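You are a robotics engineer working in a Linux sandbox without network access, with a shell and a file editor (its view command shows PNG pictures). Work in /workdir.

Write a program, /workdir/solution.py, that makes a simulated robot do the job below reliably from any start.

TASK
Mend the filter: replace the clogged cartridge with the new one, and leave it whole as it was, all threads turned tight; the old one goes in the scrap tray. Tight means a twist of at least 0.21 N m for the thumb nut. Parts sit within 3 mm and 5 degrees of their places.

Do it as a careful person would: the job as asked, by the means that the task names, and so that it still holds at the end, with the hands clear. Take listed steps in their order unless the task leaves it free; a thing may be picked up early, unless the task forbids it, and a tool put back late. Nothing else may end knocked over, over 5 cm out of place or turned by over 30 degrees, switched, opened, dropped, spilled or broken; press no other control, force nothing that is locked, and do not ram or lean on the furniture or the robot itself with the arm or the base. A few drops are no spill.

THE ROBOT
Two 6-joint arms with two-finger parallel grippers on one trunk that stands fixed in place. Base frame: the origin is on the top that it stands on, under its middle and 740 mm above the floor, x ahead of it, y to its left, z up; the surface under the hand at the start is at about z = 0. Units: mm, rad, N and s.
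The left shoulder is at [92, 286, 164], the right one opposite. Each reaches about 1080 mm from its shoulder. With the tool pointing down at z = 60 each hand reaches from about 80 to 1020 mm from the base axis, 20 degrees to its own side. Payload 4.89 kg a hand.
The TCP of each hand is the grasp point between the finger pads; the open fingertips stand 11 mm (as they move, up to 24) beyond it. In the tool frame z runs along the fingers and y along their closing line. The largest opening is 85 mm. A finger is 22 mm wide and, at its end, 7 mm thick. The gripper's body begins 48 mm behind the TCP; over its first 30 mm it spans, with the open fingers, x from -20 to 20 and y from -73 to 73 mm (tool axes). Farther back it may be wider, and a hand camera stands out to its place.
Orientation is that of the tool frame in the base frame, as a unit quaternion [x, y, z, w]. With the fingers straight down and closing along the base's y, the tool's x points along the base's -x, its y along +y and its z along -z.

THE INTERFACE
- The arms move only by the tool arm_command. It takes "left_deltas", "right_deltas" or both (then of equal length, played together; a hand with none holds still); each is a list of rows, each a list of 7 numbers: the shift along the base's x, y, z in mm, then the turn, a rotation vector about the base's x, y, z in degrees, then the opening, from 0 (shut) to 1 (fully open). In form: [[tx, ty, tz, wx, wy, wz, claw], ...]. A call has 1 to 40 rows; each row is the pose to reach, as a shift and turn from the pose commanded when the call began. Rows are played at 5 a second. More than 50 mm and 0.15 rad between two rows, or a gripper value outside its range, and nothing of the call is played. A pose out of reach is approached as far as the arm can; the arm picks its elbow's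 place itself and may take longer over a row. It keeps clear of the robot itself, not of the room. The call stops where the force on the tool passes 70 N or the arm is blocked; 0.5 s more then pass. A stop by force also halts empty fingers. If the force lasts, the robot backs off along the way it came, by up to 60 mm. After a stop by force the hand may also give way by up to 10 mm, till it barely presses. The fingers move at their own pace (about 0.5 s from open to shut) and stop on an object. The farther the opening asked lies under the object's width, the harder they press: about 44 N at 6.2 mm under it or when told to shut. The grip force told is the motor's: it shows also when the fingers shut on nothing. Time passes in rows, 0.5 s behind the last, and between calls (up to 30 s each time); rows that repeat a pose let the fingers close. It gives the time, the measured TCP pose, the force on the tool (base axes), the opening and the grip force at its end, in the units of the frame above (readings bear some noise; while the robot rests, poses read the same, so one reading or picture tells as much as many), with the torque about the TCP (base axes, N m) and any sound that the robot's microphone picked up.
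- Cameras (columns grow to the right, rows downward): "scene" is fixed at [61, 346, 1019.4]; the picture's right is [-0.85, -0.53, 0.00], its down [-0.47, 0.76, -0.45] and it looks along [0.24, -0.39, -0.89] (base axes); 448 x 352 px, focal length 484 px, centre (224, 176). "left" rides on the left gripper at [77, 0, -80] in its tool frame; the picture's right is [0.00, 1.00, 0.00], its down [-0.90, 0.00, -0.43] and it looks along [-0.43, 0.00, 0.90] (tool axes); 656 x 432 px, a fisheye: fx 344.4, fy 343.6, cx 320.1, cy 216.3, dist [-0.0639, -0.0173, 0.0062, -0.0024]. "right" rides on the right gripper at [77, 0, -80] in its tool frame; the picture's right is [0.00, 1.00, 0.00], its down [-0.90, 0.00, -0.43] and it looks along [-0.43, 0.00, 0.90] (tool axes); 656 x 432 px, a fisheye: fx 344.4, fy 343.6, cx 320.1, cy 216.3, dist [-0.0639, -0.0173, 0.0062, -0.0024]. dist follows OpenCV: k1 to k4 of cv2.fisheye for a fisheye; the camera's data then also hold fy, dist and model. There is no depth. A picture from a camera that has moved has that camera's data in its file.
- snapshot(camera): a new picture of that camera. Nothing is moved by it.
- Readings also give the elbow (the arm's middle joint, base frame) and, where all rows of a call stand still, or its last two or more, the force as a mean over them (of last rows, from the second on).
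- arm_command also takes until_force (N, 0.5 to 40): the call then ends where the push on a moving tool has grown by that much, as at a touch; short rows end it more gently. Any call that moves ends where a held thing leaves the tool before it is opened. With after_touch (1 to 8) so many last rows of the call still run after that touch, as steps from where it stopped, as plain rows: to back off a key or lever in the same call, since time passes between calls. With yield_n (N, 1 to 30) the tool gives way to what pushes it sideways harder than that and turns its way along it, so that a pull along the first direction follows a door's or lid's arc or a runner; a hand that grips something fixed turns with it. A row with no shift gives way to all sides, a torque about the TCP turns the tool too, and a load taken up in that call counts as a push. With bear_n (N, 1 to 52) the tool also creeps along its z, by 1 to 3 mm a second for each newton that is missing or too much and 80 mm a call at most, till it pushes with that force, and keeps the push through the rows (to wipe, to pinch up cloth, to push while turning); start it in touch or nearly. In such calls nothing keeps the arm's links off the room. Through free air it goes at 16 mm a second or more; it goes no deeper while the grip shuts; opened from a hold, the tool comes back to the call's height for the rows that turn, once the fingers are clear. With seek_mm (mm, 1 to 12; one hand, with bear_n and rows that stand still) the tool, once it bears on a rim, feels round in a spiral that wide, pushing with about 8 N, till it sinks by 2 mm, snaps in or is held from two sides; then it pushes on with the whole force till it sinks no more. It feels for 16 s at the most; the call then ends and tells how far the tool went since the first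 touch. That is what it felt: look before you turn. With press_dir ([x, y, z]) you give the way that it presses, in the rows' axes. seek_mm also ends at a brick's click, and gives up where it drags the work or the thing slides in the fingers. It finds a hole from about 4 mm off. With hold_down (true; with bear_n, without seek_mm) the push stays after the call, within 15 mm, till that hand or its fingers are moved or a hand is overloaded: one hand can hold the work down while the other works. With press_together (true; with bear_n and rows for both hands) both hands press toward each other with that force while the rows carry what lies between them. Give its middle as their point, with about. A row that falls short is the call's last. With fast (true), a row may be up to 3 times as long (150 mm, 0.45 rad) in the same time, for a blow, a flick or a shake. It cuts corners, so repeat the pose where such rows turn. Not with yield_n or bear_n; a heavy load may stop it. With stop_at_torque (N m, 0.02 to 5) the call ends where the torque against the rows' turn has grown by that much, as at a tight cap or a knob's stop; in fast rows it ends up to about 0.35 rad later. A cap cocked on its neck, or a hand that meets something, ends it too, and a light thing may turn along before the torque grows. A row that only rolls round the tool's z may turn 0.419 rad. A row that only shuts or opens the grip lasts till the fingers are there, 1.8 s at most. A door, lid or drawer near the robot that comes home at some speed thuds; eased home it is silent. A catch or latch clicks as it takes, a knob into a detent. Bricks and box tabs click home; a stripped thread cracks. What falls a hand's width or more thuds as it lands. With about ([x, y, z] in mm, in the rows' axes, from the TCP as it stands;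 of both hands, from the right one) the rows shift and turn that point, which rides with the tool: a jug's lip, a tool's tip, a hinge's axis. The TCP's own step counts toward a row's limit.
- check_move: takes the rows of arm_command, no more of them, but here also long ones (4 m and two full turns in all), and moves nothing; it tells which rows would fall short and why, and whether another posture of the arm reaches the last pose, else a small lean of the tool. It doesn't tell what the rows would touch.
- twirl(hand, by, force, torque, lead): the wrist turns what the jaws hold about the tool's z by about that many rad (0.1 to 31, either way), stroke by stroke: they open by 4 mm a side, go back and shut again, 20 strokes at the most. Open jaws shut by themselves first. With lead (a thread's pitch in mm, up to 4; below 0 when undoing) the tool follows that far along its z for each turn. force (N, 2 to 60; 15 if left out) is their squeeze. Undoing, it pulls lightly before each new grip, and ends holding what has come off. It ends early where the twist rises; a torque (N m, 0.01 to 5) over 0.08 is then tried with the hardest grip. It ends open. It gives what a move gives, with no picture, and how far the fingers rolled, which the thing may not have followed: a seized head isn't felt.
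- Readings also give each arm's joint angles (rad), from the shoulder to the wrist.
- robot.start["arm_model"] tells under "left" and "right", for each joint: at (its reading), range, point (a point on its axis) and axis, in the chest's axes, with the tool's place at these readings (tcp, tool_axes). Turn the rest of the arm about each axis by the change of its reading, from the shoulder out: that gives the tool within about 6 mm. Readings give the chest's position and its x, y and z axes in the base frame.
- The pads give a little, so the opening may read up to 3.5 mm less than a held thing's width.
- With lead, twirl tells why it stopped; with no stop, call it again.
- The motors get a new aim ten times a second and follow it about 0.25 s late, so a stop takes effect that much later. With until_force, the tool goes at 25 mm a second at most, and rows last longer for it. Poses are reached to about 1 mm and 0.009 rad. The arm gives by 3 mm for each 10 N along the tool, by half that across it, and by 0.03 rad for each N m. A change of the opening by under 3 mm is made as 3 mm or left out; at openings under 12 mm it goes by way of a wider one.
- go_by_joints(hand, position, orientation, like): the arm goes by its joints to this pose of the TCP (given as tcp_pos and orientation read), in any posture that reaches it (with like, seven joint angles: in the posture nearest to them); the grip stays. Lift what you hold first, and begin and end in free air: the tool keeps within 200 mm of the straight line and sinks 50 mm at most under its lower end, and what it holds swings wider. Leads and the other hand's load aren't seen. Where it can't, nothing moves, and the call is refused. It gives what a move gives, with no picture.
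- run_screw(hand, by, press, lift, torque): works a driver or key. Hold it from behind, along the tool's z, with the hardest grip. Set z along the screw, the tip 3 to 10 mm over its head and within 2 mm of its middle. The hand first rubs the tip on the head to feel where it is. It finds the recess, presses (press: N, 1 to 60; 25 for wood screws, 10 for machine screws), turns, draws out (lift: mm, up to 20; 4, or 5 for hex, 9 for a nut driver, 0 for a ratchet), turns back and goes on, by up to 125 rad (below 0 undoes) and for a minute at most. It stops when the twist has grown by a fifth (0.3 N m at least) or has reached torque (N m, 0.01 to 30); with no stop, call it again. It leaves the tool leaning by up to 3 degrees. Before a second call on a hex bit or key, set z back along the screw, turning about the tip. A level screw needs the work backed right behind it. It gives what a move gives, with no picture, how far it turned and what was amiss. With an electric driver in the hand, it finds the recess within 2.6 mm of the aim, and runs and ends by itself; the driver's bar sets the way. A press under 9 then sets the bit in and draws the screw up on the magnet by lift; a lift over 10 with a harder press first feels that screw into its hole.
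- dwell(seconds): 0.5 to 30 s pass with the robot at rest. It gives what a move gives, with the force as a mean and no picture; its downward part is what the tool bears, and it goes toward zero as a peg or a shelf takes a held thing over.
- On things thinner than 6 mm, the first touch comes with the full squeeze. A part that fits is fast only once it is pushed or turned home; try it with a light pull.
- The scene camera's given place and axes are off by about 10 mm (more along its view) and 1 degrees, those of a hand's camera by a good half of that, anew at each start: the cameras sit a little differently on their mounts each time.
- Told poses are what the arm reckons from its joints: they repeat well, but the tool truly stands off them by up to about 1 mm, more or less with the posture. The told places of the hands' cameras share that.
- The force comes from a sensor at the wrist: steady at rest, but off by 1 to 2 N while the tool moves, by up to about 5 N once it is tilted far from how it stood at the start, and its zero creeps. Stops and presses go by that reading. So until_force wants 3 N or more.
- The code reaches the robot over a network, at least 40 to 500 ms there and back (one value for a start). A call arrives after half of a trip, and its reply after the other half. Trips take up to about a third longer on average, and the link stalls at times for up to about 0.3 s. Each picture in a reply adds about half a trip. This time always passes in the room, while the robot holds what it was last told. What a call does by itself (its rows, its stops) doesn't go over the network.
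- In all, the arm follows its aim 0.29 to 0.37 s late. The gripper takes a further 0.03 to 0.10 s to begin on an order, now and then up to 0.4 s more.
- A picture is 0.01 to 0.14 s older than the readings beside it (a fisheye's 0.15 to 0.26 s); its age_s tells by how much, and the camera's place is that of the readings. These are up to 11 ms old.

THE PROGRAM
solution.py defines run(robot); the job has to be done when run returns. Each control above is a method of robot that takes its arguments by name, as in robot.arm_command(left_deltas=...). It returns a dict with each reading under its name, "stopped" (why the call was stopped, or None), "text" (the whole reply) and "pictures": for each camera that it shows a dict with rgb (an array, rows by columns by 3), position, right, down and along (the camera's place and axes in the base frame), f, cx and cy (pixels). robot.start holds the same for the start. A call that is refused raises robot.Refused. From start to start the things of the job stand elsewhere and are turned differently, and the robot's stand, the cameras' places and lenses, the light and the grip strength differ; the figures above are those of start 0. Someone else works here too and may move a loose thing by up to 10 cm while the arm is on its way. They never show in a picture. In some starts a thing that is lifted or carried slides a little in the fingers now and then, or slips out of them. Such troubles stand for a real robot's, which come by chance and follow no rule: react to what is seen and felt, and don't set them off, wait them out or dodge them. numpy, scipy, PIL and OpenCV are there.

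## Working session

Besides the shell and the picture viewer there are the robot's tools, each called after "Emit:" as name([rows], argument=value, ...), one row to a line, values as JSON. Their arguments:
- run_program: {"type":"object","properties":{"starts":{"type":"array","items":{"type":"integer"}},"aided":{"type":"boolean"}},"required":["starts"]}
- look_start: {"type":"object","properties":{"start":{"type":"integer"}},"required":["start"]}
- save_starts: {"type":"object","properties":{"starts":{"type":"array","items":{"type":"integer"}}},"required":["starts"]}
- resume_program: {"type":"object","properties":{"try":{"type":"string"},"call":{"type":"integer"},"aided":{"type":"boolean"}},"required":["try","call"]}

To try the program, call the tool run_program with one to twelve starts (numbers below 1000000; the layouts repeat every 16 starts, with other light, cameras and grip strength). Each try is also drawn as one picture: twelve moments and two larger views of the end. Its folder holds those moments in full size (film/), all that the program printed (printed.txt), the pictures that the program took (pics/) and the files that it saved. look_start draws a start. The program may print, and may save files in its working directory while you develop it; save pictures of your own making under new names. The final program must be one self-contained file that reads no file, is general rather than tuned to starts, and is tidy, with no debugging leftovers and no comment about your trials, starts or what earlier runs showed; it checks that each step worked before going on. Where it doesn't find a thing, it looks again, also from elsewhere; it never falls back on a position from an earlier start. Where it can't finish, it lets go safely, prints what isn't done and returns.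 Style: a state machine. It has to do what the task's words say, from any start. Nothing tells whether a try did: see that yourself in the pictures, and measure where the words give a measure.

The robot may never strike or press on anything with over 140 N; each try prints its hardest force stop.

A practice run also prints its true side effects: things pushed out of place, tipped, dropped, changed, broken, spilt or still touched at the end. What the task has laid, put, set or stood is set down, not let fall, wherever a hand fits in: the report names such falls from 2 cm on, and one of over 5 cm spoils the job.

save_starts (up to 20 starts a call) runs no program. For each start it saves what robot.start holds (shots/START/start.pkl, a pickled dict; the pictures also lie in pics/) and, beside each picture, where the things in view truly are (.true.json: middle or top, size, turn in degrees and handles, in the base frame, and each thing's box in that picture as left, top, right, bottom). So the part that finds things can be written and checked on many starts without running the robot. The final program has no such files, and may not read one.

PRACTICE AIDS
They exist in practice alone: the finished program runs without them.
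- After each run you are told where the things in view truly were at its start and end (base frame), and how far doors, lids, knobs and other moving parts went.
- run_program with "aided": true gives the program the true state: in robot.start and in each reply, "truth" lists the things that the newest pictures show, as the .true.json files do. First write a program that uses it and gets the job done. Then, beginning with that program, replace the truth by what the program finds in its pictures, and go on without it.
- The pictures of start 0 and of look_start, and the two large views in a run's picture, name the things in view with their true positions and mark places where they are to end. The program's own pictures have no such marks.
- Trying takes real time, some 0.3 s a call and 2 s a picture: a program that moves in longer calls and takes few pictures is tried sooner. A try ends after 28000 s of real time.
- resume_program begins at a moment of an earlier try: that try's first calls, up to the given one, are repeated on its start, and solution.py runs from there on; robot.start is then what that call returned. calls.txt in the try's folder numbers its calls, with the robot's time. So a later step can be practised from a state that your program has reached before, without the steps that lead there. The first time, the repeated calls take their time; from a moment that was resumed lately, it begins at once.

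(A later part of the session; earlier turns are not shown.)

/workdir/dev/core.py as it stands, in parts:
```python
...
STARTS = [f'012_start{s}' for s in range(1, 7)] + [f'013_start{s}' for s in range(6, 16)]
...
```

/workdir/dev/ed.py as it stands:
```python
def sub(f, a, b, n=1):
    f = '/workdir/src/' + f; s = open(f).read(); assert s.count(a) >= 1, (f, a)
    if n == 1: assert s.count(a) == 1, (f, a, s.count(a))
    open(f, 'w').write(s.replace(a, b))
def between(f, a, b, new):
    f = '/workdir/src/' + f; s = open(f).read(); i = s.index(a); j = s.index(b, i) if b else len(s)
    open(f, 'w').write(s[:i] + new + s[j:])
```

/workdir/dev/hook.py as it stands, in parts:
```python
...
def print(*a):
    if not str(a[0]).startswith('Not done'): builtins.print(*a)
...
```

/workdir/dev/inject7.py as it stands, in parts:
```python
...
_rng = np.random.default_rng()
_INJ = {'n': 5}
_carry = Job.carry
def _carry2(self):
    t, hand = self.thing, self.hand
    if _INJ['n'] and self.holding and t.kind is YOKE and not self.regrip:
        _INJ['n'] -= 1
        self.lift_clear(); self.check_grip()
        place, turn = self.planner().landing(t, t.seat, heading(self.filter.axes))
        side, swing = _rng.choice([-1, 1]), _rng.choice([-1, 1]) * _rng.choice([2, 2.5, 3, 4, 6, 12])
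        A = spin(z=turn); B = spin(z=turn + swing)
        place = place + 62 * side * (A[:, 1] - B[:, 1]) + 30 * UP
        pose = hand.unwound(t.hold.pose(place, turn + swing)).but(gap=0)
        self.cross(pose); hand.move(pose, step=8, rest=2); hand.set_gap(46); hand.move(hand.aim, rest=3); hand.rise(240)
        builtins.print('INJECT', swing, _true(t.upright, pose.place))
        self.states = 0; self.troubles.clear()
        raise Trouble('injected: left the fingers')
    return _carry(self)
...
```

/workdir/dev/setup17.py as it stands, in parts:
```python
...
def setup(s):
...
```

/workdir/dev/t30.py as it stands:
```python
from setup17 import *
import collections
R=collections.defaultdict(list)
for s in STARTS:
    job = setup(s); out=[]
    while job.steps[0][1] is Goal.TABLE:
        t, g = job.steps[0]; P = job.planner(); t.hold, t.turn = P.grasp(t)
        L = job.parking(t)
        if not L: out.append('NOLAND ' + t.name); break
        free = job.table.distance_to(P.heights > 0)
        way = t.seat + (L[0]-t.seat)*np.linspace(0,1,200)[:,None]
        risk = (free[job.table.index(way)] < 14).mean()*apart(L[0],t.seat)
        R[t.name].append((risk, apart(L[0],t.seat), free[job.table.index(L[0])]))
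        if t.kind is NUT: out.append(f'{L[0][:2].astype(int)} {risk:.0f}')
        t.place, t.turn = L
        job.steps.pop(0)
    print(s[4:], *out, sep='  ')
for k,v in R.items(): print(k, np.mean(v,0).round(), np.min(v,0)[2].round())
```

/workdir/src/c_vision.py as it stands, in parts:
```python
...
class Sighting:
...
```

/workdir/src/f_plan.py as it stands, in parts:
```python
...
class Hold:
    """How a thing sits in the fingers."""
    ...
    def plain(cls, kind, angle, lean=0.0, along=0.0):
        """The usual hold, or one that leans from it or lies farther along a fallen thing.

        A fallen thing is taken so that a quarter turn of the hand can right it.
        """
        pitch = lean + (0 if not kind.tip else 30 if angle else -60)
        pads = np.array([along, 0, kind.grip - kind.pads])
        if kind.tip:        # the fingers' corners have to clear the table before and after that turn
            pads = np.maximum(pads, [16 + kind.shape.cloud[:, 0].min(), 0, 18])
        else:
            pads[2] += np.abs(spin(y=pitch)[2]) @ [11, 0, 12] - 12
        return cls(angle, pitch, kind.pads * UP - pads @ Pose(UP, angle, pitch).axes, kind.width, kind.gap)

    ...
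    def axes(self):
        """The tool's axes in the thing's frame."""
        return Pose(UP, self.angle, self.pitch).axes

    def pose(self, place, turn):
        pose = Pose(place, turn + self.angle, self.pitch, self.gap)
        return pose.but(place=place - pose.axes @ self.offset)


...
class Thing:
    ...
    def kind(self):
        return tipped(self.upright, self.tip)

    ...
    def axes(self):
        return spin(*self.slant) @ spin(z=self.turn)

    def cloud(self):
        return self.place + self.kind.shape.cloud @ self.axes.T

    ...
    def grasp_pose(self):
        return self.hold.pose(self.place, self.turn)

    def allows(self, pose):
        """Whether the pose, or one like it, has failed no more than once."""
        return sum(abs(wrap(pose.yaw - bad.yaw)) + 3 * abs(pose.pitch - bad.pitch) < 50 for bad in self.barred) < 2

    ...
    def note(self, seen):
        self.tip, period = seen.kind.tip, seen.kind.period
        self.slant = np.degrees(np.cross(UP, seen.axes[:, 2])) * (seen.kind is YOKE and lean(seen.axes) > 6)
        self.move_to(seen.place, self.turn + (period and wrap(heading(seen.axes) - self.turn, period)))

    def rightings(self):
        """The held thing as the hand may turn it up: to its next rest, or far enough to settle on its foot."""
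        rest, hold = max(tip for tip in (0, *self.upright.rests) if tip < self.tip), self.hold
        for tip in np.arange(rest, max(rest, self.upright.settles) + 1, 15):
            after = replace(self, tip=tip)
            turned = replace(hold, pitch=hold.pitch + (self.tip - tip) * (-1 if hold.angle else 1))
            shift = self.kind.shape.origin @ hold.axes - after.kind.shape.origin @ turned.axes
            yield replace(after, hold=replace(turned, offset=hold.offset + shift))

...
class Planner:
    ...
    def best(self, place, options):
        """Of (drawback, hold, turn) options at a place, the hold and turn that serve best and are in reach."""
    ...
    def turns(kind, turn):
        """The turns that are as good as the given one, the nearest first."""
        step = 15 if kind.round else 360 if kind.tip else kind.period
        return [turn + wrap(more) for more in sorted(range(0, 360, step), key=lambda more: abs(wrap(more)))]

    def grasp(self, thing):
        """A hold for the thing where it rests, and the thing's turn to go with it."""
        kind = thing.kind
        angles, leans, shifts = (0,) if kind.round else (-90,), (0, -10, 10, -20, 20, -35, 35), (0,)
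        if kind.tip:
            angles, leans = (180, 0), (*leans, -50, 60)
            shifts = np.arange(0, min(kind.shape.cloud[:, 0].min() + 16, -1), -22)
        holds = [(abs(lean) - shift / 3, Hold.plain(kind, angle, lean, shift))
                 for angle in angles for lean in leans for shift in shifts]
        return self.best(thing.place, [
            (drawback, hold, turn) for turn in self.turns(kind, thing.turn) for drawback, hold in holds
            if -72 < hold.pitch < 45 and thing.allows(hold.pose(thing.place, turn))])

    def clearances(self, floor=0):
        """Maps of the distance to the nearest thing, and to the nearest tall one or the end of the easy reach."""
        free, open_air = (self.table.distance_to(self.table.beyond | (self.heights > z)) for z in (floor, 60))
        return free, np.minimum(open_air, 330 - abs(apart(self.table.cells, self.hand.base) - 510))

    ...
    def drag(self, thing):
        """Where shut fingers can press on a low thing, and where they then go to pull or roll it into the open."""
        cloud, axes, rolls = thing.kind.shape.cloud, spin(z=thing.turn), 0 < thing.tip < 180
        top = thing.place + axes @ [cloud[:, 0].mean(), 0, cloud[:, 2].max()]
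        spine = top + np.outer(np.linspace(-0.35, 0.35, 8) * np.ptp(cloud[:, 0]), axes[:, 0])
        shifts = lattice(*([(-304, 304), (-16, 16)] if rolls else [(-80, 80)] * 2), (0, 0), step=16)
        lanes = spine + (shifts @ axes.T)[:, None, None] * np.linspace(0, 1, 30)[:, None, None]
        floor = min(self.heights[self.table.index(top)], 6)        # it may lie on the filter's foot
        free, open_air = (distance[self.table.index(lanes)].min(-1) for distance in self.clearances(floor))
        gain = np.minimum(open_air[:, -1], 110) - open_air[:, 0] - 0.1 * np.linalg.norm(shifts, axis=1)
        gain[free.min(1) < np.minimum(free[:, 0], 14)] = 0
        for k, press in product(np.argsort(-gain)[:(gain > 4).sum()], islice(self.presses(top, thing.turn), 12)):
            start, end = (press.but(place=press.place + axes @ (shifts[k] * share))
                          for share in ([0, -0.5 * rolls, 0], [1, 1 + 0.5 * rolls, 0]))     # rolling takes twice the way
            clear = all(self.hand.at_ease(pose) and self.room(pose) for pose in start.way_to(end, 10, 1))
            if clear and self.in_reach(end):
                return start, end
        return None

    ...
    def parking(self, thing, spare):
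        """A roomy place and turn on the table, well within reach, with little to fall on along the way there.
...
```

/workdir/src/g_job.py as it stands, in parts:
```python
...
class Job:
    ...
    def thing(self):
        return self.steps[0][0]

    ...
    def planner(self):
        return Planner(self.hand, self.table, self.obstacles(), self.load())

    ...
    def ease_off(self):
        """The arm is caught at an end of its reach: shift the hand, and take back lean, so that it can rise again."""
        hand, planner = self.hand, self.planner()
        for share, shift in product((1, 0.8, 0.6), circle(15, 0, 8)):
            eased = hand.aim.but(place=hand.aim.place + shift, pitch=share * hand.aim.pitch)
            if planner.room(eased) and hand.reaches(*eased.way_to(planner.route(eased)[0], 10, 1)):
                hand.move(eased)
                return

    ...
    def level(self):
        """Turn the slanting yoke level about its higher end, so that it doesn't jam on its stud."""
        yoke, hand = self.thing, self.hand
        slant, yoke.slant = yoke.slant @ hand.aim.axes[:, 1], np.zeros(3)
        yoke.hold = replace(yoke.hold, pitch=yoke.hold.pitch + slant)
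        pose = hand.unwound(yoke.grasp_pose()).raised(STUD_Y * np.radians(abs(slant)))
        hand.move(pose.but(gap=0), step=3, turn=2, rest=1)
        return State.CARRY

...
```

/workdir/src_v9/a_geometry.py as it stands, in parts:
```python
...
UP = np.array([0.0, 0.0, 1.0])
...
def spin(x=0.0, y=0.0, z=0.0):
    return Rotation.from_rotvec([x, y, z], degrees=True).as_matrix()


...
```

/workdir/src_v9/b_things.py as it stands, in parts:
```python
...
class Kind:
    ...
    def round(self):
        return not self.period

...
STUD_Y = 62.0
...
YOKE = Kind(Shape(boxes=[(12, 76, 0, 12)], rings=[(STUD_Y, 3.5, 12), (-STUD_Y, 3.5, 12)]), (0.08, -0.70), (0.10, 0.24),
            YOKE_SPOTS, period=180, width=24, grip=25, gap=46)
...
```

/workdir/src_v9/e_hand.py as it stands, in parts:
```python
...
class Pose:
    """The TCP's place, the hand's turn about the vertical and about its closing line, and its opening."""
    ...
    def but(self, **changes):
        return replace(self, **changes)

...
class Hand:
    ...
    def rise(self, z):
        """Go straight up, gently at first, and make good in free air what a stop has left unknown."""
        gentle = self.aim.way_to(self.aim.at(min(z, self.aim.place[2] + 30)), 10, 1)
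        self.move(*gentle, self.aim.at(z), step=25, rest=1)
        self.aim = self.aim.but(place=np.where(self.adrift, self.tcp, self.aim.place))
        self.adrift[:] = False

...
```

```bash
cd /workdir; grep -h "^T .*SLIP" runs/*/printed.txt | awk '{ $1=""; print }' | sed 's/\[.*//' | sort | uniq -c | sort -rn; grep -H "^T .*nut.*SLIP" runs/0[2-4]*/printed.txt | cut -c1-120
```

```text
      7  yoke TABLE carry SLIP 
      7  left thumb nut TABLE carry SLIP 
      4  screen SEAT carry SLIP 
      4  left thumb nut SEAT carry SLIP 
      4  bell SEAT carry SLIP 
      3  screen TABLE carry SLIP 
      3  right thumb nut SEAT carry SLIP 
      3  end cap SEAT carry SLIP 
      3  bell TABLE put_down SLIP 
      2  left thumb nut TABLE put_down SLIP 
      2  end cap TABLE put_down SLIP 
      2  clogged cartridge TRAY carry SLIP 
      2  bell TABLE carry SLIP 
      1  yoke SEAT carry SLIP 
      1  screen TABLE put_down SLIP 
      1  new cartridge SEAT carry SLIP 
      1  end cap TABLE carry SLIP 
runs/020_start109/printed.txt:T left thumb nut TABLE carry SLIP [342. 234. 239.]
runs/020_start109/printed.txt:T right thumb nut SEAT carry SLIP [184.  -3. 146.]
runs/020_start127/printed.txt:T left thumb nut TABLE carry SLIP [337. 249. 239.]
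runs/022_start4/printed.txt:T left thumb nut TABLE carry SLIP [310. 156. 240.]
runs/022_start7/printed.txt:T left thumb nut SEAT carry SLIP [148. 101. 240.]
runs/035_start133/printed.txt:T left thumb nut TABLE carry SLIP [310. 157. 240.]
runs/035_start142/printed.txt:T right thumb nut SEAT carry SLIP [153.  56. 117.]
runs/043_start152/printed.txt:T left thumb nut TABLE carry SLIP [310. 156. 239.]
runs/043_start152/printed.txt:T left thumb nut SEAT carry SLIP [369. 288. 169.]
runs/044_start148/printed.txt:T left thumb nut TABLE carry SLIP [278. 144. 239.]
```

```bash
cd /workdir; cp -r src src_v10; cd dev; for w in 0.6 1.2; do sed -i "s/(0.08 + [^*]* \* (free\[table.index(way)\]/(0.08 + ($w if kind is NUT else 0.2) * (free[table.index(way)]/" ../solution.py; grep -n "0.08 +" ../solution.py; python3 t30.py; done
```

```text
942:        cost = apart(spots, near) * (0.08 + (0.6 if kind is NUT else 0.2) * (free[table.index(way)] < 25).mean(1))
start1  [148 100] 73  [412 -80] 42
start2  [160 100] 73  [ 220 -136] 35
start3  [144 100] 72  [164  16] 68
start4  [152  92] 73  [176   4] 70
start5  [352 260] 36  [160 -56] 102
start6  [144 100] 72  [368 300] 161
start6  [372 304] 36  [152 100] 74
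start7  [144 100] 72  [ 220 -148] 35
start8  [152  92] 73  [356 -68] 34
start9  [360 264] 37  [352 -44] 35
start10  [148 100] 72  [396 -68] 41
start11  [148 100] 72  [192 -68] 47
start12  [576 336] 59  [ 176 -108] 43
start13  [152  92] 73  [152   8] 69
start14  [392 404] 34  [152  52] 69
start15  [372 312] 36  [176  32] 70
left thumb nut [ 60. 173. 109.] 84.0
right thumb nut [ 62. 162.  82.] 60.0
yoke [ 94. 244.  99.] 58.0
bell [119. 291.  90.] 63.0
screen [105. 238. 113.] 90.0
end cap [108. 236.  78.] 68.0
942:        cost = apart(spots, near) * (0.08 + (1.2 if kind is NUT else 0.2) * (free[table.index(way)] < 25).mean(1))
start1  [148 100] 73  [412 -80] 42
start2  [160 100] 73  [ 220 -136] 35
start3  [144 100] 72  [164  16] 68
start4  [152  92] 73  [176   4] 70
start5  [352 260] 36  [160 -56] 102
start6  [144 100] 72  [368 300] 161
start6  [372 304] 36  [152 100] 74
start7  [144 100] 72  [ 220 -148] 35
start8  [152  92] 73  [356 -68] 34
start9  [360 264] 37  [352 -44] 35
start10  [148 100] 72  [396 -68] 41
start11  [148 100] 72  [192 -68] 47
start12  [576 336] 59  [ 176 -108] 43
start13  [152  92] 73  [152   8] 69
start14  [392 404] 34  [152  52] 69
start15  [372 312] 36  [176  32] 70
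left thumb nut [ 60. 173. 109.] 84.0
right thumb nut [ 62. 162.  82.] 60.0
yoke [ 94. 244.  99.] 58.0
bell [119. 291.  90.] 63.0
screen [105. 238. 113.] 90.0
end cap [108. 236.  78.] 68.0
```

```bash
cd /workdir/dev; head -12 core.py; cat ed.py; cat build.sh
```

```text
import glob, sys, pickle
_src = ''.join(open(f).read() for f in sorted(glob.glob('/workdir/src/[a-z]_*.py')))
exec(compile(_src, 'core_src', 'exec'), globals())
import time
np.set_printoptions(suppress=True, linewidth=200)
STARTS = [f'012_start{s}' for s in range(1, 7)] + [f'013_start{s}' for s in range(6, 16)]
def ffiles(s, pat=''): return sorted(glob.glob(f'/workdir/runs/{s}/shot*{pat}*.pkl'))
def load(f, cam):
    d = pickle.load(open(f, 'rb'))
    R = Rotation.from_quat(d['quat']).as_matrix()
    v = View(cam, d['pic'], np.array(d['pos']), d['opening'])
    v.truth = d['truth']; v.name = '/'.join(f.split('/')[-2:]); v.pos = np.array(d['pos']); v.tag = d['tag']; v.opening = d['opening']
def sub(f, a, b, n=1):
    f = '/workdir/src/' + f; s = open(f).read(); assert s.count(a) >= 1, (f, a)
    if n == 1: assert s.count(a) == 1, (f, a, s.count(a))
    open(f, 'w').write(s.replace(a, b))
def between(f, a, b, new):
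    f = '/workdir/src/' + f; s = open(f).read(); i = s.index(a); j = s.index(b, i) if b else len(s)
    open(f, 'w').write(s[:i] + new + s[j:])
#!/bin/bash
cd /workdir
if [ "$1" = final ]; then cat src/[a-z]_*.py > solution.py; else cat src/[a-z]_*.py dev/hook.py $2 > solution.py; fi
python3 -c "import ast;ast.parse(open('solution.py').read())" && wc -l solution.py
```

```bash
cd /workdir/dev; for w in 0.6 1.2; do sed -i "s/(0.08 + [^*]* \* (free\[table.index(way)\]/(0.08 + ($w if kind is NUT else 0.2) * (free[table.index(way)]/" ../src/f_plan.py; grep -n "0.08 +" ../src/f_plan.py; python3 t30.py; done; cp ../src_v10/f_plan.py ../src/f_plan.py
```

```text
247:        cost = apart(spots, near) * (0.08 + (0.6 if kind is NUT else 0.2) * (free[table.index(way)] < 25).mean(1))
start1  [144 100] 73  [416 -88] 42
start2  [552 356] 53  [ 216 -136] 36
start3  [572 348] 55  [168  20] 68
start4  [152  92] 73  [296 -56] 32
start5  [352 260] 36  [140 -36] 94
start6  [144 100] 72  [368 300] 161
start6  [372 304] 36  [152 100] 74
start7  [144 100] 72  [ 220 -148] 35
start8  [152  92] 73  [356 -68] 34
start9  [360 264] 37  [352 -44] 35
start10  [552 360] 50  [396 -64] 42
start11  [148 100] 72  [192 -68] 47
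start12  [576 336] 59  [ 184 -120] 41
start13  [560 352] 54  [168  36] 68
start14  [392 404] 34  [160  60] 69
start15  [372 312] 36  [172  36] 72
left thumb nut [ 55. 210. 119.] 84.0
right thumb nut [ 59. 159.  82.] 60.0
yoke [ 87. 197.  85.] 53.0
bell [120. 312.  93.] 70.0
screen [105. 239. 122.] 87.0
end cap [112. 231.  78.] 67.0
247:        cost = apart(spots, near) * (0.08 + (1.2 if kind is NUT else 0.2) * (free[table.index(way)] < 25).mean(1))
start1  [524 408] 44  [348 -56] 34
start2  [552 356] 53  [ 216 -136] 36
start3  [572 348] 55  [168  20] 68
start4  [152  92] 73  [296 -56] 32
start5  [352 260] 36  [140 -36] 94
start6  [144 100] 72  [292 -48] 32
start6  [372 304] 36  [144  96] 73
start7  [604 368] 56  [ 220 -144] 36
start8  [468 412] 39  [352 -68] 34
start9  [360 264] 37  [352 -44] 35
start10  [544 380] 47  [368 -80] 36
start11  [148 100] 72  [192 -88] 43
start12  [576 336] 59  [ 184 -120] 41
start13  [560 352] 54  [380 -48] 41
start14  [392 404] 34  [168  64] 69
start15  [372 312] 36  [152  96] 68
left thumb nut [ 50. 239. 116.] 76.0
right thumb nut [ 48. 142.  78.] 58.0
yoke [ 84. 185.  92.] 54.0
bell [120. 299.  96.] 70.0
screen [106. 241. 125.] 87.0
end cap [113. 251.  79.] 59.0
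```

```bash
cd /workdir/dev; cat > /tmp/e.py <<'EOF'
from ed import *
sub('f_plan.py', '''"""The usual hold, or one that leans from it or lies farther along a fallen thing.
''', '''"""The usual hold, or one that leans from it or lies farther along the thing.
''')
sub('f_plan.py', '''        pads = np.array([along, 0, kind.grip - kind.pads])
''', '''        pads = along * abs(spin(z=angle)[:, 0]) + (kind.grip - kind.pads) * UP
''')
between('f_plan.py', '''        angles, leans, shifts = (0,) if kind.round''', '''    def clearances(''', '''        angles, leans = (0,) if kind.round else (-90,), (0, -10, 10, -20, 20, -35, 35)
        shifts = (0, -24, 24) if thing.slant.any() else (0,)
        if kind.tip:
            angles, leans = (180, 0), (*leans, -50, 60)
            shifts = np.arange(0, min(kind.shape.cloud[:, 0].min() + 16, -1), -22)
        options = []
        for turn, angle, lean, shift in product(self.turns(kind, thing.turn), angles, leans, shifts):
            hold = Hold.plain(kind, angle, lean, shift).tilted(-thing.slant @ spin(z=turn + angle)[:, 1])
            if -72 < hold.pitch < 45 and thing.allows(hold.pose(thing.place, turn)):
                options.append((abs(lean) + abs(shift) / 3, hold, turn))
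        return self.best(thing.place, options)

''')
sub('f_plan.py', '''    def pose(self, place, turn):
        pose = Pose(place, turn + self.angle''', '''    def tilted(self, by):
        return replace(self, pitch=self.pitch + by)

    def pose(self, place, turn):
        pose = Pose(place, turn + self.angle''')
sub('f_plan.py', '''turned = replace(hold, pitch=hold.pitch + (self.tip - tip) * (-1 if hold.angle else 1))''', '''turned = hold.tilted((self.tip - tip) * (-1 if hold.angle else 1))''')
sub('g_job.py', '''yoke.hold = replace(yoke.hold, pitch=yoke.hold.pitch + slant)''', '''yoke.hold = yoke.hold.tilted(slant)''')
sub('f_plan.py', '''            start, end = (press.but(place=press.place + axes @ (shifts[k] * share))
                          for share in ([0, -0.5 * rolls, 0], [1, 1 + 0.5 * rolls, 0]))     # rolling takes twice the way
''', '''            shares = [0, -0.5 * rolls, 0], [1, 1 + 0.5 * rolls, 0]      # rolling takes twice the way
            start, end = (press.but(place=press.place + axes @ (shifts[k] * share)) for share in shares)
''')
sub('g_job.py', '''"""The arm is caught at an end of its reach: shift the hand, and take back lean, so that it can rise again."""''', '''"""The arm is caught at an end of its reach: shift the hand and take back lean, so that it can rise."""''')
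EOF
PYTHONPATH=. python3 /tmp/e.py; awk 'length > 120 {print FILENAME": "FNR": "length}' ../src/*.py; time python3 t17.py | tail -3; cat t34.py | head -40; cat inject3.py
```

```text
start1 12 [384. 312.]; start2 12 [388. 340.]; start3 12 [396. 320.]; start4 12 [368. 296.]; start5 12 [ 392. -204.]; start6 12 [192. -64.]; start6 12 [192. -60.]; start7 12 [408. 320.]; start8 12 [364. 276.]; start9 11 [164. -72.]; start10 12 [392. 328.]; start11 12 [376. 320.]; start12 11 [364. 276.]; start13 12 [404. 332.]; start14 12 [232. -64.]; start15 10 [ 368. -172.]; Counter({'ok': 188, 'room': 2, 'bad': 2})
from runs import *
V = views('043_start148', lambda m: 98<=m['call']<=200 and m['thing']=='yoke')
mount,place,axes=pickle.load(open('/workdir/runs/043_start148/gauge.pkl','rb')); seat=place+173*UP
for v in V:
    t0=time.time(); S=perched_yokes(v,seat,axes); n=len(S); S+=sightings(v,YOKE,around(seat,30)); S2=sightings(v,YOKE,around(seat*[1,1,0],200))
    sc=lambda s:s.quality*s.tinted*max(s.evidence,1)
    d=lambda s:f'{s.place.round()} h{heading(s.axes):.0f} l{lean(s.axes):.0f} q{s.quality:.2f} sc{sc(s):.0f}'
    T=[(t['centre'],t['yaw'],t['tilt']) for t in v.truth if 'yoke' in t['name']]
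    print(v.m['call'],v.m['state'],n,d(max(S,key=sc)) if S else None,'| table',d(max(S2,key=sc)) if S2 else None,T,round(time.time()-t0,1))
# sign check
y=Thing('y',YOKE,place=seat.copy(),turn=0.); ax=spin(x=14); y.note(Sighting(YOKE,seat,ax,1,1,1,None)); print(y.slant, np.abs(y.axes-ax).max())
for turn in (0,180):
    y.turn=turn; y.hold=h=Hold.plain(YOKE,-90); P=y.grasp_pose(); sl=y.slant@P.axes[:,1]; Q=P.but(pitch=P.pitch+sl)
    print(turn, lean(Q.axes@P.axes.T@y.axes))

# ======================================================================== DEV: drop the screen (and others) near where it was lifted
_rng = np.random.default_rng()
_INJ = {'screen': 2, 'end cap': 2, 'new cartridge': int(_rng.random() < .5), 'bell': int(_rng.random() < .5)}
_carry = Job.carry
def _carry2(self):
    t, hand = self.thing, self.hand
    if _INJ.get(t.name) and self.holding and not t.tip and self.goal is Goal.SEAT and not self.regrip:
        _INJ[t.name] -= 1
        self.lift_clear(); self.check_grip()
        s = _rng.choice([0, _rng.uniform(0.05, 0.35)]); P = self.planner()
        for _ in range(40):
            place = t.place + s * (t.seat - t.place)
            pose = hand.unwound(Pose(place, hand.aim.yaw + _rng.uniform(-60, 60), _rng.uniform(-18, 18))).at(hand.aim.place[2])
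            if P.in_reach(pose):
                log('   INJECT', t.name, pose)
                self.cross(pose); hand.move(pose.but(gap=0), step=15, rest=2); hand.set_gap(85); hand.move(hand.aim, rest=3)
                builtins.print('INJECT', t.name, pose.place.round(), _true(t.upright, pose.place))
                self.states = 0; self.troubles.clear()
                raise Trouble('injected: left the fingers')
        log('   INJECT failed')
    return _carry(self)
Job.carry = _carry2
_right = Job.right
def _right2(self, thing):
    tip = thing.tip; r = _right(self, thing); builtins.print('   right', thing.name, tip, '->', thing.tip if r else None); return r
Job.right = _right2
real	0m24.590s
user	0m24.247s
sys	0m0.540s
```

```bash
cd /workdir/dev; cat > t35.py <<'EOF'
from setup17 import *
for s in STARTS[:14:3]:
    job = setup(s)
    for _ in range(2):
        t, g = job.steps[0]; P = job.planner(); t.hold, t.turn = P.grasp(t); t.place, t.turn = job.parking(t); job.steps.pop(0)
    y = job.thing; axes = job.filter.axes; out=[]
    for side, swing in product((-1,1), (-150,-90,-60,-45,-30,30,45,60,90,150)):
        own = axes @ spin(z=90 + 90 * side + swing) @ spin(x=-12)
        y.note(Sighting(YOKE, y.seat + STUD_Y * (side * axes[:, 1] + own[:, 1]) + UP, own, 1,1,1,None))
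        g = job.planner().grasp(y)
        if not g: out.append(f'{side}/{swing}:NONE'); continue
        y.hold, y.turn = g; P = y.grasp_pose()
        rel = y.axes.T @ P.axes
        out.append(f'{side}/{swing}: p{P.pitch:.0f} rel{np.degrees(np.arccos(-rel[2,2])):.0f} {((P.place-y.place)@y.axes).round().astype(int)}')
    print(s, *out, sep='\n  ' if s is STARTS[0] else ' ') if s is STARTS[0] else print(s, [o for o in out if 'NONE' in o])
EOF
python3 t35.py
```

```text
012_start1
  -1/-150: p-12 rel0 [ 0  0 25]
  -1/-90: p-12 rel0 [ 0  0 25]
  -1/-60: p-12 rel0 [ 0  0 25]
  -1/-45: p-12 rel0 [  0 -24  25]
  -1/-30: p8 rel20 [  0 -20  27]
  -1/30: p-8 rel20 [ 0 20 27]
  -1/45: p12 rel0 [ 0 24 25]
  -1/60: p12 rel0 [ 0  0 25]
  -1/90: p12 rel0 [ 0  0 25]
  -1/150: p12 rel0 [ 0  0 25]
  1/-150: p-12 rel0 [ 0  0 25]
  1/-90: p-12 rel0 [ 0  0 25]
  1/-60: p-12 rel0 [ 0  0 25]
  1/-45: p-12 rel0 [  0 -24  25]
  1/-30: p8 rel20 [  0 -20  27]
  1/30: p8 rel20 [  0 -20  27]
  1/45: p-12 rel0 [  0 -24  25]
  1/60: p-12 rel0 [ 0  0 25]
  1/90: p-12 rel0 [ 0  0 25]
  1/150: p-12 rel0 [ 0  0 25]
012_start4 []
013_start6 []
013_start9 []
013_start12 []/workdir/dev/t35.py:14: RuntimeWarning: invalid value encountered in arccos
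  out.append(f'{side}/{swing}: p{P.pitch:.0f} rel{np.degrees(np.arccos(-rel[2,2])):.0f} {((P.place-y.place)@y.axes).round().astype(int)}')
```

```bash
cd /workdir; sed -e "s/_INJ = {'n': 5}/_INJ = {'n': 3}/" -e "s/\[2, 2.5, 3, 4, 6, 12\]/[3, 30, 38, 45, 52]/" -e "s/+ 30 \* UP/+ (30 if abs(swing) < 10 else 12) * UP/" dev/inject7.py > dev/inject8.py; dev/build.sh dev dev/inject8.py
```

```text
1671 solution.py
```

Emit:
run_program(starts=[151,155,148,141], aided=true)

```text
start 151: the program ran to its end; ended at 443 s after 196 calls; force stops 0; side effects: none; picture: runs/045_start151/film.png
truly, at the start (base frame, mm): new cartridge middle [202.0, -41.0, 40.0], turned 13.0 degrees; blue filter bell middle [310.0, 95.0, 98.0], turned -90.0 degrees; yellow yoke middle [310.0, 95.0, 179.0], turned -90.0 degrees; thumb nut middle [310.0, 157.0, 191.0], turned -90.0 degrees; thumb nut middle [310.0, 33.0, 191.0], turned -90.0 degrees; scrap tray top [347.0, -148.0, 4.0], turned -94.0 degrees; filter leaflet middle [549.0, -71.0, 133.0], turned -89.0 degrees; green bottle middle [335.0, -370.0, 64.0], turned -87.0 degrees; scrap tray middle [347.0, -148.0, 15.0], turned -94.0 degrees
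truly, at the end (base frame, mm): new cartridge middle [202.0, -41.0, 40.0], turned 13.0 degrees; blue filter bell middle [310.0, 95.0, 98.0], turned -90.0 degrees; yellow yoke middle [311.0, 96.0, 179.0], turned -90.0 degrees; thumb nut middle [148.0, 100.0, 7.0], turned -108.0 degrees; thumb nut middle [216.0, -145.0, 7.0], turned -145.0 degrees; scrap tray top [347.0, -148.0, 4.0], turned -94.0 degrees; red bottle middle [330.0, -460.0, 64.0], turned -84.0 degrees; green bottle middle [335.0, -370.0, 64.0], turned -87.0 degrees; blue bottle middle [235.0, -460.0, 64.0], turned -94.0 degrees; yellow bottle middle [240.0, -370.0, 64.0], turned -99.0 degrees; filter leaflet middle [549.0, -71.0, 133.0], turned -89.0 degrees; bottle leaflet middle [579.0, -705.0, 133.0], turned -90.0 degrees
INJECT -52 TRUE [353.0, 76.0] z149.0 tilt 11 yaw -135.0
INJECT -52 TRUE [268.0, 113.0] z148.0 tilt 11 yaw -135.0
INJECT 52 TRUE [266.0, 75.0] z147.0 tilt 12 yaw -45.0
The filter is mended.

start 155: the program ran to its end; ended at 431 s after 195 calls; force stops 0; side effects: none; picture: runs/045_start155/film.png
truly, at the start (base frame, mm): new cartridge middle [206.0, 249.0, 40.0], turned -80.0 degrees; blue filter bell middle [310.0, 95.0, 98.0], turned -90.0 degrees; yellow yoke middle [310.0, 95.0, 179.0], turned -90.0 degrees; thumb nut middle [310.0, 157.0, 191.0], turned -90.0 degrees; thumb nut middle [310.0, 33.0, 191.0], turned -90.0 degrees; scrap tray top [331.0, -115.0, 4.0], turned -77.0 degrees; filter leaflet middle [604.0, 167.0, 133.0], turned -98.0 degrees
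truly, at the end (base frame, mm): new cartridge middle [206.0, 249.0, 40.0], turned -80.0 degrees; blue filter bell middle [310.0, 95.0, 98.0], turned -90.0 degrees; yellow yoke middle [310.0, 94.0, 179.0], turned -90.0 degrees; thumb nut middle [153.0, 92.0, 7.0], turned -106.0 degrees; thumb nut middle [193.0, -73.0, 7.0], turned -112.0 degrees; scrap tray top [331.0, -115.0, 4.0], turned -77.0 degrees; red bottle middle [330.0, -460.0, 64.0], turned -84.0 degrees; green bottle middle [335.0, -370.0, 64.0], turned -87.0 degrees; blue bottle middle [235.0, -460.0, 64.0], turned -94.0 degrees; yellow bottle middle [240.0, -370.0, 64.0], turned -99.0 degrees; bottle leaflet middle [579.0, -705.0, 133.0], turned -90.0 degrees; filter leaflet middle [604.0, 167.0, 133.0], turned -98.0 degrees; scrap tray middle [331.0, -115.0, 15.0], turned -77.0 degrees
INJECT -45 TRUE [353.0, 76.0] z149.0 tilt 11 yaw -135.0
INJECT -3 TRUE [354.0, 75.0] z147.0 tilt 11 yaw -137.0
INJECT 38 TRUE [267.0, 76.0] z149.0 tilt 11 yaw -45.0
The filter is mended.

start 148: the program ran to its end; ended at 407 s after 187 calls; force stops 0; side effects: none; picture: runs/045_start148/film.png
truly, at the start (base frame, mm): new cartridge middle [240.0, -146.0, 40.0], turned 129.0 degrees; blue filter bell middle [310.0, 95.0, 98.0], turned -90.0 degrees; yellow yoke middle [310.0, 95.0, 179.0], turned -90.0 degrees; thumb nut middle [310.0, 157.0, 191.0], turned -90.0 degrees; thumb nut middle [310.0, 33.0, 191.0], turned -90.0 degrees; scrap tray top [418.0, -125.0, 4.0], turned -100.0 degrees; filter leaflet middle [594.0, 199.0, 133.0], turned -100.0 degrees; scrap tray middle [418.0, -125.0, 15.0], turned -100.0 degrees; green bottle middle [335.0, -370.0, 64.0], turned -87.0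 degrees
truly, at the end (base frame, mm): new cartridge middle [240.0, -146.0, 40.0], turned 129.0 degrees; blue filter bell middle [310.0, 95.0, 98.0], turned -90.0 degrees; yellow yoke middle [310.0, 95.0, 179.0], turned -90.0 degrees; thumb nut middle [152.0, 87.0, 7.0], turned -107.0 degrees; thumb nut middle [187.0, -8.0, 7.0], turned -113.0 degrees; scrap tray top [418.0, -125.0, 4.0], turned -100.0 degrees; red bottle middle [330.0, -460.0, 64.0], turned -84.0 degrees; green bottle middle [335.0, -370.0, 64.0], turned -87.0 degrees; blue bottle middle [235.0, -460.0, 64.0], turned -94.0 degrees; yellow bottle middle [240.0, -370.0, 64.0], turned -99.0 degrees; bottle leaflet middle [579.0, -705.0, 133.0], turned -90.0 degrees; filter leaflet middle [594.0, 199.0, 133.0], turned -100.0 degrees
INJECT 3 TRUE [305.0, 94.0] z171.0 tilt 13 yaw -85.0
INJECT 52 TRUE [354.0, 115.0] z147.0 tilt 11 yaw -45.0
The filter is mended.

start 141: the program ran to its end; ended at 491 s after 200 calls; force stops 0; side effects: none; picture: runs/045_start141/film.png
truly, at the start (base frame, mm): new cartridge middle [248.0, -81.0, 40.0], turned 156.0 degrees; blue filter bell middle [310.0, 95.0, 98.0], turned -90.0 degrees; yellow yoke middle [310.0, 95.0, 179.0], turned -90.0 degrees; thumb nut middle [310.0, 157.0, 191.0], turned -90.0 degrees; thumb nut middle [310.0, 33.0, 191.0], turned -90.0 degrees; scrap tray top [372.0, -180.0, 4.0], turned -109.0 degrees; filter leaflet middle [587.0, -17.0, 133.0], turned -83.0 degrees; green bottle middle [335.0, -370.0, 64.0], turned -87.0 degrees; scrap tray middle [372.0, -180.0, 15.0], turned -109.0 degrees
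truly, at the end (base frame, mm): new cartridge middle [248.0, -81.0, 40.0], turned 156.0 degrees; blue filter bell middle [310.0, 95.0, 98.0], turned -90.0 degrees; yellow yoke middle [310.0, 96.0, 179.0], turned -90.0 degrees; thumb nut middle [152.0, 99.0, 7.0], turned -107.0 degrees; thumb nut middle [172.0, 16.0, 7.0], turned -111.0 degrees; scrap tray top [372.0, -180.0, 4.0], turned -109.0 degrees; red bottle middle [330.0, -460.0, 64.0], turned -84.0 degrees; green bottle middle [335.0, -370.0, 64.0], turned -87.0 degrees; blue bottle middle [235.0, -460.0, 64.0], turned -94.0 degrees; yellow bottle middle [240.0, -370.0, 64.0], turned -99.0 degrees; filter leaflet middle [587.0, -17.0, 133.0], turned -83.0 degrees; bottle leaflet middle [579.0, -705.0, 133.0], turned -90.0 degrees
INJECT -30 TRUE [280.0, 104.0] z150.0 tilt 11 yaw -120.0
INJECT 45 TRUE [266.0, 75.0] z146.0 tilt 13 yaw -44.0
INJECT -45 TRUE [352.0, 77.0] z146.0 tilt 14 yaw -133.0
The filter is mended.
```

```bash
cd /workdir; sed -e "s/^_INJ = .*/_INJ = {'screen': 1, 'end cap': 2, 'new cartridge': int(_rng.random() < .3), 'bell': 1}/" dev/inject3.py > dev/inject9.py; dev/build.sh dev dev/inject9.py
```

```text
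1671 solution.py
```

Emit:
run_program(starts=[157,146,136,121,118,127], aided=true)

```text
start 157: the program ran to its end; ended at 1356 s after 560 calls; force stops 0; side effects: none; picture: runs/046_start157/film.png
truly, at the start (base frame, mm): new cartridge middle [248.0, -81.0, 40.0], turned 156.0 degrees; blue filter bell middle [310.0, 95.0, 98.0], turned -90.0 degrees; yellow yoke middle [310.0, 95.0, 179.0], turned -90.0 degrees; thumb nut middle [310.0, 157.0, 191.0], turned -90.0 degrees; thumb nut middle [310.0, 33.0, 191.0], turned -90.0 degrees; scrap tray top [372.0, -180.0, 4.0], turned -109.0 degrees; filter leaflet middle [587.0, -17.0, 133.0], turned -83.0 degrees
truly, at the end (base frame, mm): blue filter bell middle [310.0, 94.0, 98.0], turned -67.0 degrees; yellow yoke middle [311.0, 95.0, 178.0], turned -90.0 degrees; thumb nut middle [310.0, 157.0, 191.0], turned -128.0 degrees; thumb nut middle [310.0, 33.0, 191.0], turned -135.0 degrees; clogged cartridge middle [370.0, -178.0, 44.0], turned -90.0 degrees; scrap tray top [372.0, -180.0, 4.0], turned -109.0 degrees; red bottle middle [330.0, -460.0, 64.0], turned -84.0 degrees; green bottle middle [335.0, -370.0, 64.0], turned -87.0 degrees; blue bottle middle [235.0, -460.0, 64.0], turned -94.0 degrees; yellow bottle middle [240.0, -370.0, 64.0], turned -99.0 degrees; filter leaflet middle [587.0, -17.0, 133.0], turned -83.0 degrees; bottle leaflet middle [579.0, -705.0, 133.0], turned -90.0 degrees
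INJECT end cap [508. 276. 245.] TRUE [501.0, 267.0] z0.0 tilt 0 yaw 105.0
INJECT end cap [500. 267. 245.] TRUE [498.0, 268.0] z0.0 tilt 0 yaw 148.0
INJECT screen [383. 275. 348.] TRUE [492.0, 245.0] z-12.0 tilt 90 yaw -106.0
   right screen 90 -> None
   right screen 90 -> 0
INJECT bell [124. -92. 367.] TRUE [123.0, -95.0] z0.0 tilt 0 yaw -112.0
The filter is mended.

start 146: the program ran to its end; ended at 1391 s after 624 calls; force stops 0; side effects: none; picture: runs/046_start146/film.png
truly, at the start (base frame, mm): new cartridge middle [169.0, -31.0, 40.0], turned 118.0 degrees; blue filter bell middle [310.0, 95.0, 98.0], turned -90.0 degrees; yellow yoke middle [310.0, 95.0, 179.0], turned -90.0 degrees; thumb nut middle [310.0, 157.0, 191.0], turned -90.0 degrees; thumb nut middle [310.0, 33.0, 191.0], turned -90.0 degrees; scrap tray top [369.0, -100.0, 4.0], turned -108.0 degrees; filter leaflet middle [562.0, 9.0, 133.0], turned -89.0 degrees; scrap tray middle [369.0, -100.0, 15.0], turned -108.0 degrees; green bottle middle [335.0, -370.0, 64.0], turned -87.0 degrees
truly, at the end (base frame, mm): blue filter bell middle [311.0, 96.0, 98.0], turned -78.0 degrees; yellow yoke middle [310.0, 94.0, 178.0], turned -91.0 degrees; thumb nut middle [310.0, 157.0, 191.0], turned -127.0 degrees; thumb nut middle [310.0, 33.0, 191.0], turned -153.0 degrees; clogged cartridge middle [366.0, -102.0, 44.0], turned -90.0 degrees; scrap tray top [369.0, -100.0, 4.0], turned -108.0 degrees; red bottle middle [330.0, -460.0, 64.0], turned -84.0 degrees; green bottle middle [335.0, -370.0, 64.0], turned -87.0 degrees; filter leaflet middle [563.0, 9.0, 133.0], turned -89.0 degrees; blue bottle middle [235.0, -460.0, 64.0], turned -94.0 degrees;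 yellow bottle middle [240.0, -370.0, 64.0], turned -99.0 degrees; bottle leaflet middle [579.0, -705.0, 133.0], turned -90.0 degrees; scrap tray middle [369.0, -100.0, 15.0], turned -108.0 degrees
INJECT end cap [492. 296. 245.] TRUE [492.0, 282.0] z0.0 tilt 0 yaw 127.0
INJECT end cap [482. 271. 245.] TRUE [484.0, 275.0] z0.0 tilt 0 yaw 116.0
INJECT screen [362. 268. 348.] TRUE [421.0, 162.0] z-11.0 tilt 90 yaw -161.0
.. screen drag -> SEARCH
   right screen 90 -> 0
INJECT bell [122. 128. 367.] TRUE [-12.0, 166.0] z-12.0 tilt 90 yaw 55.0
   right bell 90 -> None
.. bell grip -> LOCATE
   right bell 90 -> 0
The filter is mended.

start 136: the program ran to its end; ended at 1581 s after 716 calls; force stops 0; side effects: none; picture: runs/046_start136/film.png
truly, at the start (base frame, mm): new cartridge middle [252.0, -48.0, 40.0], turned -117.0 degrees; blue filter bell middle [310.0, 95.0, 98.0], turned -90.0 degrees; yellow yoke middle [310.0, 95.0, 179.0], turned -90.0 degrees; thumb nut middle [310.0, 157.0, 191.0], turned -90.0 degrees; thumb nut middle [310.0, 33.0, 191.0], turned -90.0 degrees; scrap tray top [389.0, -220.0, 4.0], turned -98.0 degrees; filter leaflet middle [561.0, 119.0, 133.0], turned -100.0 degrees; scrap tray middle [389.0, -220.0, 15.0], turned -98.0 degrees; green bottle middle [335.0, -370.0, 64.0], turned -87.0 degrees
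truly, at the end (base frame, mm): blue filter bell middle [310.0, 95.0, 98.0], turned 0.0 degrees; yellow yoke middle [310.0, 95.0, 179.0], turned -90.0 degrees; thumb nut middle [310.0, 157.0, 191.0], turned -127.0 degrees; thumb nut middle [310.0, 33.0, 191.0], turned -110.0 degrees; clogged cartridge middle [388.0, -219.0, 44.0], turned -89.0 degrees; scrap tray top [389.0, -220.0, 4.0], turned -98.0 degrees; red bottle middle [330.0, -460.0, 64.0], turned -84.0 degrees; green bottle middle [335.0, -370.0, 64.0], turned -87.0 degrees; blue bottle middle [235.0, -460.0, 64.0], turned -94.0 degrees; filter leaflet middle [592.0, 107.0, 133.0], turned -108.0 degrees; yellow bottle middle [240.0, -370.0, 64.0], turned -99.0 degrees; bottle leaflet middle [579.0, -705.0, 133.0], turned -90.0 degrees
T clogged cartridge TRAY carry SLIP [310.  94. 182.]
INJECT new cartridge [252. -48. 292.] TRUE [329.0, -31.0] z-9.0 tilt 90 yaw 105.0
.. new cartridge drag -> SEARCH
   right new cartridge 90 -> None
   right new cartridge 90 -> 0
INJECT end cap [ 261. -142.  245.] TRUE [266.0, -155.0] z0.0 tilt 0 yaw 157.0
INJECT end cap [ 266. -156.  245.] TRUE [265.0, -158.0] z0.0 tilt 0 yaw 158.0
INJECT screen [160. 103. 348.] TRUE [238.0, -9.0] z-13.0 tilt 90 yaw 3.0
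   right screen 90 -> 0
INJECT bell [398. 354. 367.] TRUE [461.0, 305.0] z-6.0 tilt 90 yaw -103.0
T bell SEAT carry SLIP [430. 311. 126.]
   right bell 90 -> None
   right bell 90 -> 0
T right thumb nut SEAT carry SLIP [357. -62. 134.]
The filter is mended.

start 121: the program ran to its end; ended at 1550 s after 794 calls; force stops 0; side effects: none; picture: runs/046_start121/film.png
truly, at the start (base frame, mm): new cartridge middle [296.0, -117.0, 40.0], turned -44.0 degrees; blue filter bell middle [310.0, 95.0, 98.0], turned -90.0 degrees; yellow yoke middle [310.0, 95.0, 179.0], turned -90.0 degrees; thumb nut middle [310.0, 157.0, 191.0], turned -90.0 degrees; thumb nut middle [310.0, 33.0, 191.0], turned -90.0 degrees; scrap tray top [440.0, -222.0, 4.0], turned -92.0 degrees; filter leaflet middle [548.0, 156.0, 133.0], turned -93.0 degrees; scrap tray middle [440.0, -222.0, 15.0], turned -92.0 degrees; green bottle middle [335.0, -370.0, 64.0], turned -87.0 degrees
truly, at the end (base frame, mm): blue filter bell middle [311.0, 94.0, 98.0], turned -57.0 degrees; yellow yoke middle [311.0, 96.0, 178.0], turned -90.0 degrees; thumb nut middle [310.0, 157.0, 191.0], turned -132.0 degrees; thumb nut middle [310.0, 33.0, 191.0], turned -18.0 degrees; clogged cartridge middle [442.0, -222.0, 44.0], turned -90.0 degrees; scrap tray top [440.0, -222.0, 4.0], turned -92.0 degrees; red bottle middle [330.0, -460.0, 64.0], turned -84.0 degrees; green bottle middle [335.0, -370.0, 64.0], turned -87.0 degrees; filter leaflet middle [548.0, 156.0, 133.0], turned -93.0 degrees; blue bottle middle [235.0, -460.0, 64.0], turned -94.0 degrees; yellow bottle middle [240.0, -370.0, 64.0], turned -99.0 degrees; bottle leaflet middle [579.0, -705.0, 133.0],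 turned -90.0 degrees
INJECT end cap [ 309. -124.  245.] TRUE [324.0, -96.0] z0.0 tilt 180 yaw -137.0
   right end cap 180 -> 132
   right end cap 132 -> 45
INJECT end cap [ 220. -166.  245.] TRUE [222.0, -172.0] z0.0 tilt 0 yaw -39.0
INJECT screen [181. -39. 348.] TRUE [229.0, -118.0] z-13.0 tilt 90 yaw -149.0
T screen SEAT grip the hand met something on its way to the screen [218. -99.  48.]
   right screen 90 -> None
   right screen 90 -> 0
INJECT bell [364. 299. 367.] TRUE [294.0, 453.0] z-12.0 tilt 90 yaw -155.0
.. bell drag -> SEARCH
   right bell 90 -> 0
.. bell grip -> LOCATE
The filter is mended.

start 118: the program ran to its end; ended at 955 s after 571 calls; force stops 0; side effects: none; picture: runs/046_start118/film.png
truly, at the start (base frame, mm): new cartridge middle [426.0, -29.0, 40.0], turned -171.0 degrees; blue filter bell middle [310.0, 95.0, 98.0], turned -90.0 degrees; yellow yoke middle [310.0, 95.0, 179.0], turned -90.0 degrees; thumb nut middle [310.0, 157.0, 191.0], turned -90.0 degrees; thumb nut middle [310.0, 33.0, 191.0], turned -90.0 degrees; scrap tray top [343.0, -162.0, 4.0], turned -54.0 degrees; filter leaflet middle [606.0, 172.0, 133.0], turned -93.0 degrees; scrap tray middle [343.0, -162.0, 15.0], turned -54.0 degrees
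truly, at the end (base frame, mm): steel screen middle [310.0, 95.0, 86.0], turned 139.0 degrees; blue filter bell middle [576.0, -247.0, 39.0], turned -146.0 degrees; yellow yoke middle [144.0, -28.0, 6.0], turned 45.0 degrees; thumb nut middle [152.0, 87.0, 7.0], turned -107.0 degrees; thumb nut middle [204.0, -76.0, 7.0], turned -112.0 degrees; clogged cartridge middle [342.0, -162.0, 44.0], turned -90.0 degrees; scrap tray top [343.0, -162.0, 4.0], turned -54.0 degrees; green bottle middle [335.0, -370.0, 64.0], turned -87.0 degrees; scrap tray middle [343.0, -162.0, 15.0], turned -54.0 degrees; red bottle middle [330.0, -460.0, 64.0], turned -84.0 degrees; yellow bottle middle [240.0, -370.0, 64.0], turned -99.0 degrees; blue bottle middle [235.0, -460.0, 64.0], turned -94.0 degrees; bottle leaflet middle [579.0, -705.0, 133.0], turned -90.0 degrees
INJECT end cap [411. 185. 245.] TRUE [404.0, 187.0] z0.0 tilt 0 yaw -158.0
INJECT end cap [404. 187. 245.] TRUE [422.0, 186.0] z0.0 tilt 180 yaw -33.0
   right end cap 180 -> 132
   right end cap 132 -> 45
.. end cap grip -> LOCATE
INJECT screen [366. 291. 348.] TRUE [235.0, 283.0] z-12.0 tilt 90 yaw -87.0
   right screen 90 -> None
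   right screen 90 -> 0
INJECT bell [ 494. -121.  367.] TRUE [579.0, -245.0] z-16.0 tilt 90 yaw -146.0
   right bell 90 -> None
T bell SEAT carry there is no room to put the bell [ 585. -255.  254.]
   right bell 90 -> None
T bell SEAT carry there is no room to put the bell [ 585. -255.  254.]
   right bell 90 -> None
T bell SEAT carry there is no room to put the bell [ 585. -255.  254.]
   right bell 90 -> None
T bell SEAT carry there is no room to put the bell [ 585. -255.  254.]
   right bell 90 -> None
T bell SEAT carry there is no room to put the bell [ 585. -255.  254.]
   right bell 90 -> None
T bell SEAT carry there is no room to put the bell [ 585. -255.  254.]
Stopped: there is no room to put the bell.

start 127: the program ran to its end; ended at 1330 s after 656 calls; force stops 0; side effects: none; picture: runs/046_start127/film.png
truly, at the start (base frame, mm): new cartridge middle [393.0, -16.0, 40.0], turned -45.0 degrees; blue filter bell middle [310.0, 145.0, 98.0], turned -90.0 degrees; yellow yoke middle [310.0, 145.0, 179.0], turned -90.0 degrees; thumb nut middle [310.0, 207.0, 191.0], turned -90.0 degrees; thumb nut middle [310.0, 83.0, 191.0], turned -90.0 degrees; scrap tray top [244.0, -86.0, 4.0], turned -135.0 degrees; filter leaflet middle [584.0, 240.0, 133.0], turned -80.0 degrees; green bottle middle [335.0, -320.0, 64.0], turned -87.0 degrees; red bottle middle [330.0, -410.0, 64.0], turned -84.0 degrees; yellow bottle middle [240.0, -320.0, 64.0], turned -99.0 degrees; blue bottle middle [235.0, -410.0, 64.0], turned -94.0 degrees
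truly, at the end (base frame, mm): blue filter bell middle [310.0, 145.0, 98.0], turned -126.0 degrees; yellow yoke middle [311.0, 145.0, 178.0], turned -90.0 degrees; thumb nut middle [310.0, 207.0, 191.0], turned -124.0 degrees; thumb nut middle [310.0, 83.0, 191.0], turned -128.0 degrees; clogged cartridge middle [241.0, -86.0, 44.0], turned -90.0 degrees; scrap tray top [244.0, -86.0, 4.0], turned -135.0 degrees; red bottle middle [330.0, -410.0, 64.0], turned -84.0 degrees; bottle leaflet middle [579.0, -655.0, 133.0], turned -90.0 degrees; green bottle middle [335.0, -320.0, 64.0], turned -87.0 degrees; blue bottle middle [235.0, -410.0, 64.0], turned -94.0 degrees; filter leaflet middle [584.0, 240.0, 133.0], turned -80.0 degrees; yellow bottle middle [240.0, -320.0, 64.0], turned -99.0 degrees
INJECT end cap [204. 114. 245.] TRUE [161.0, 194.0] z0.0 tilt 180 yaw -104.0
   right end cap 180 -> 132
   right end cap 132 -> 45
INJECT end cap [401.  -6. 245.] TRUE [406.0, -6.0] z0.0 tilt 0 yaw 13.0
INJECT screen [ 363. -167.  348.] TRUE [364.0, -169.0] z0.0 tilt 0 yaw 128.0
INJECT bell [576. -96. 367.] TRUE [649.0, -245.0] z-16.0 tilt 90 yaw -154.0
T bell SEAT carry SLIP [ 636. -216.  250.]
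.. bell drag -> SEARCH
   right bell 90 -> None
   right bell 90 -> 0
The filter is mended.
```

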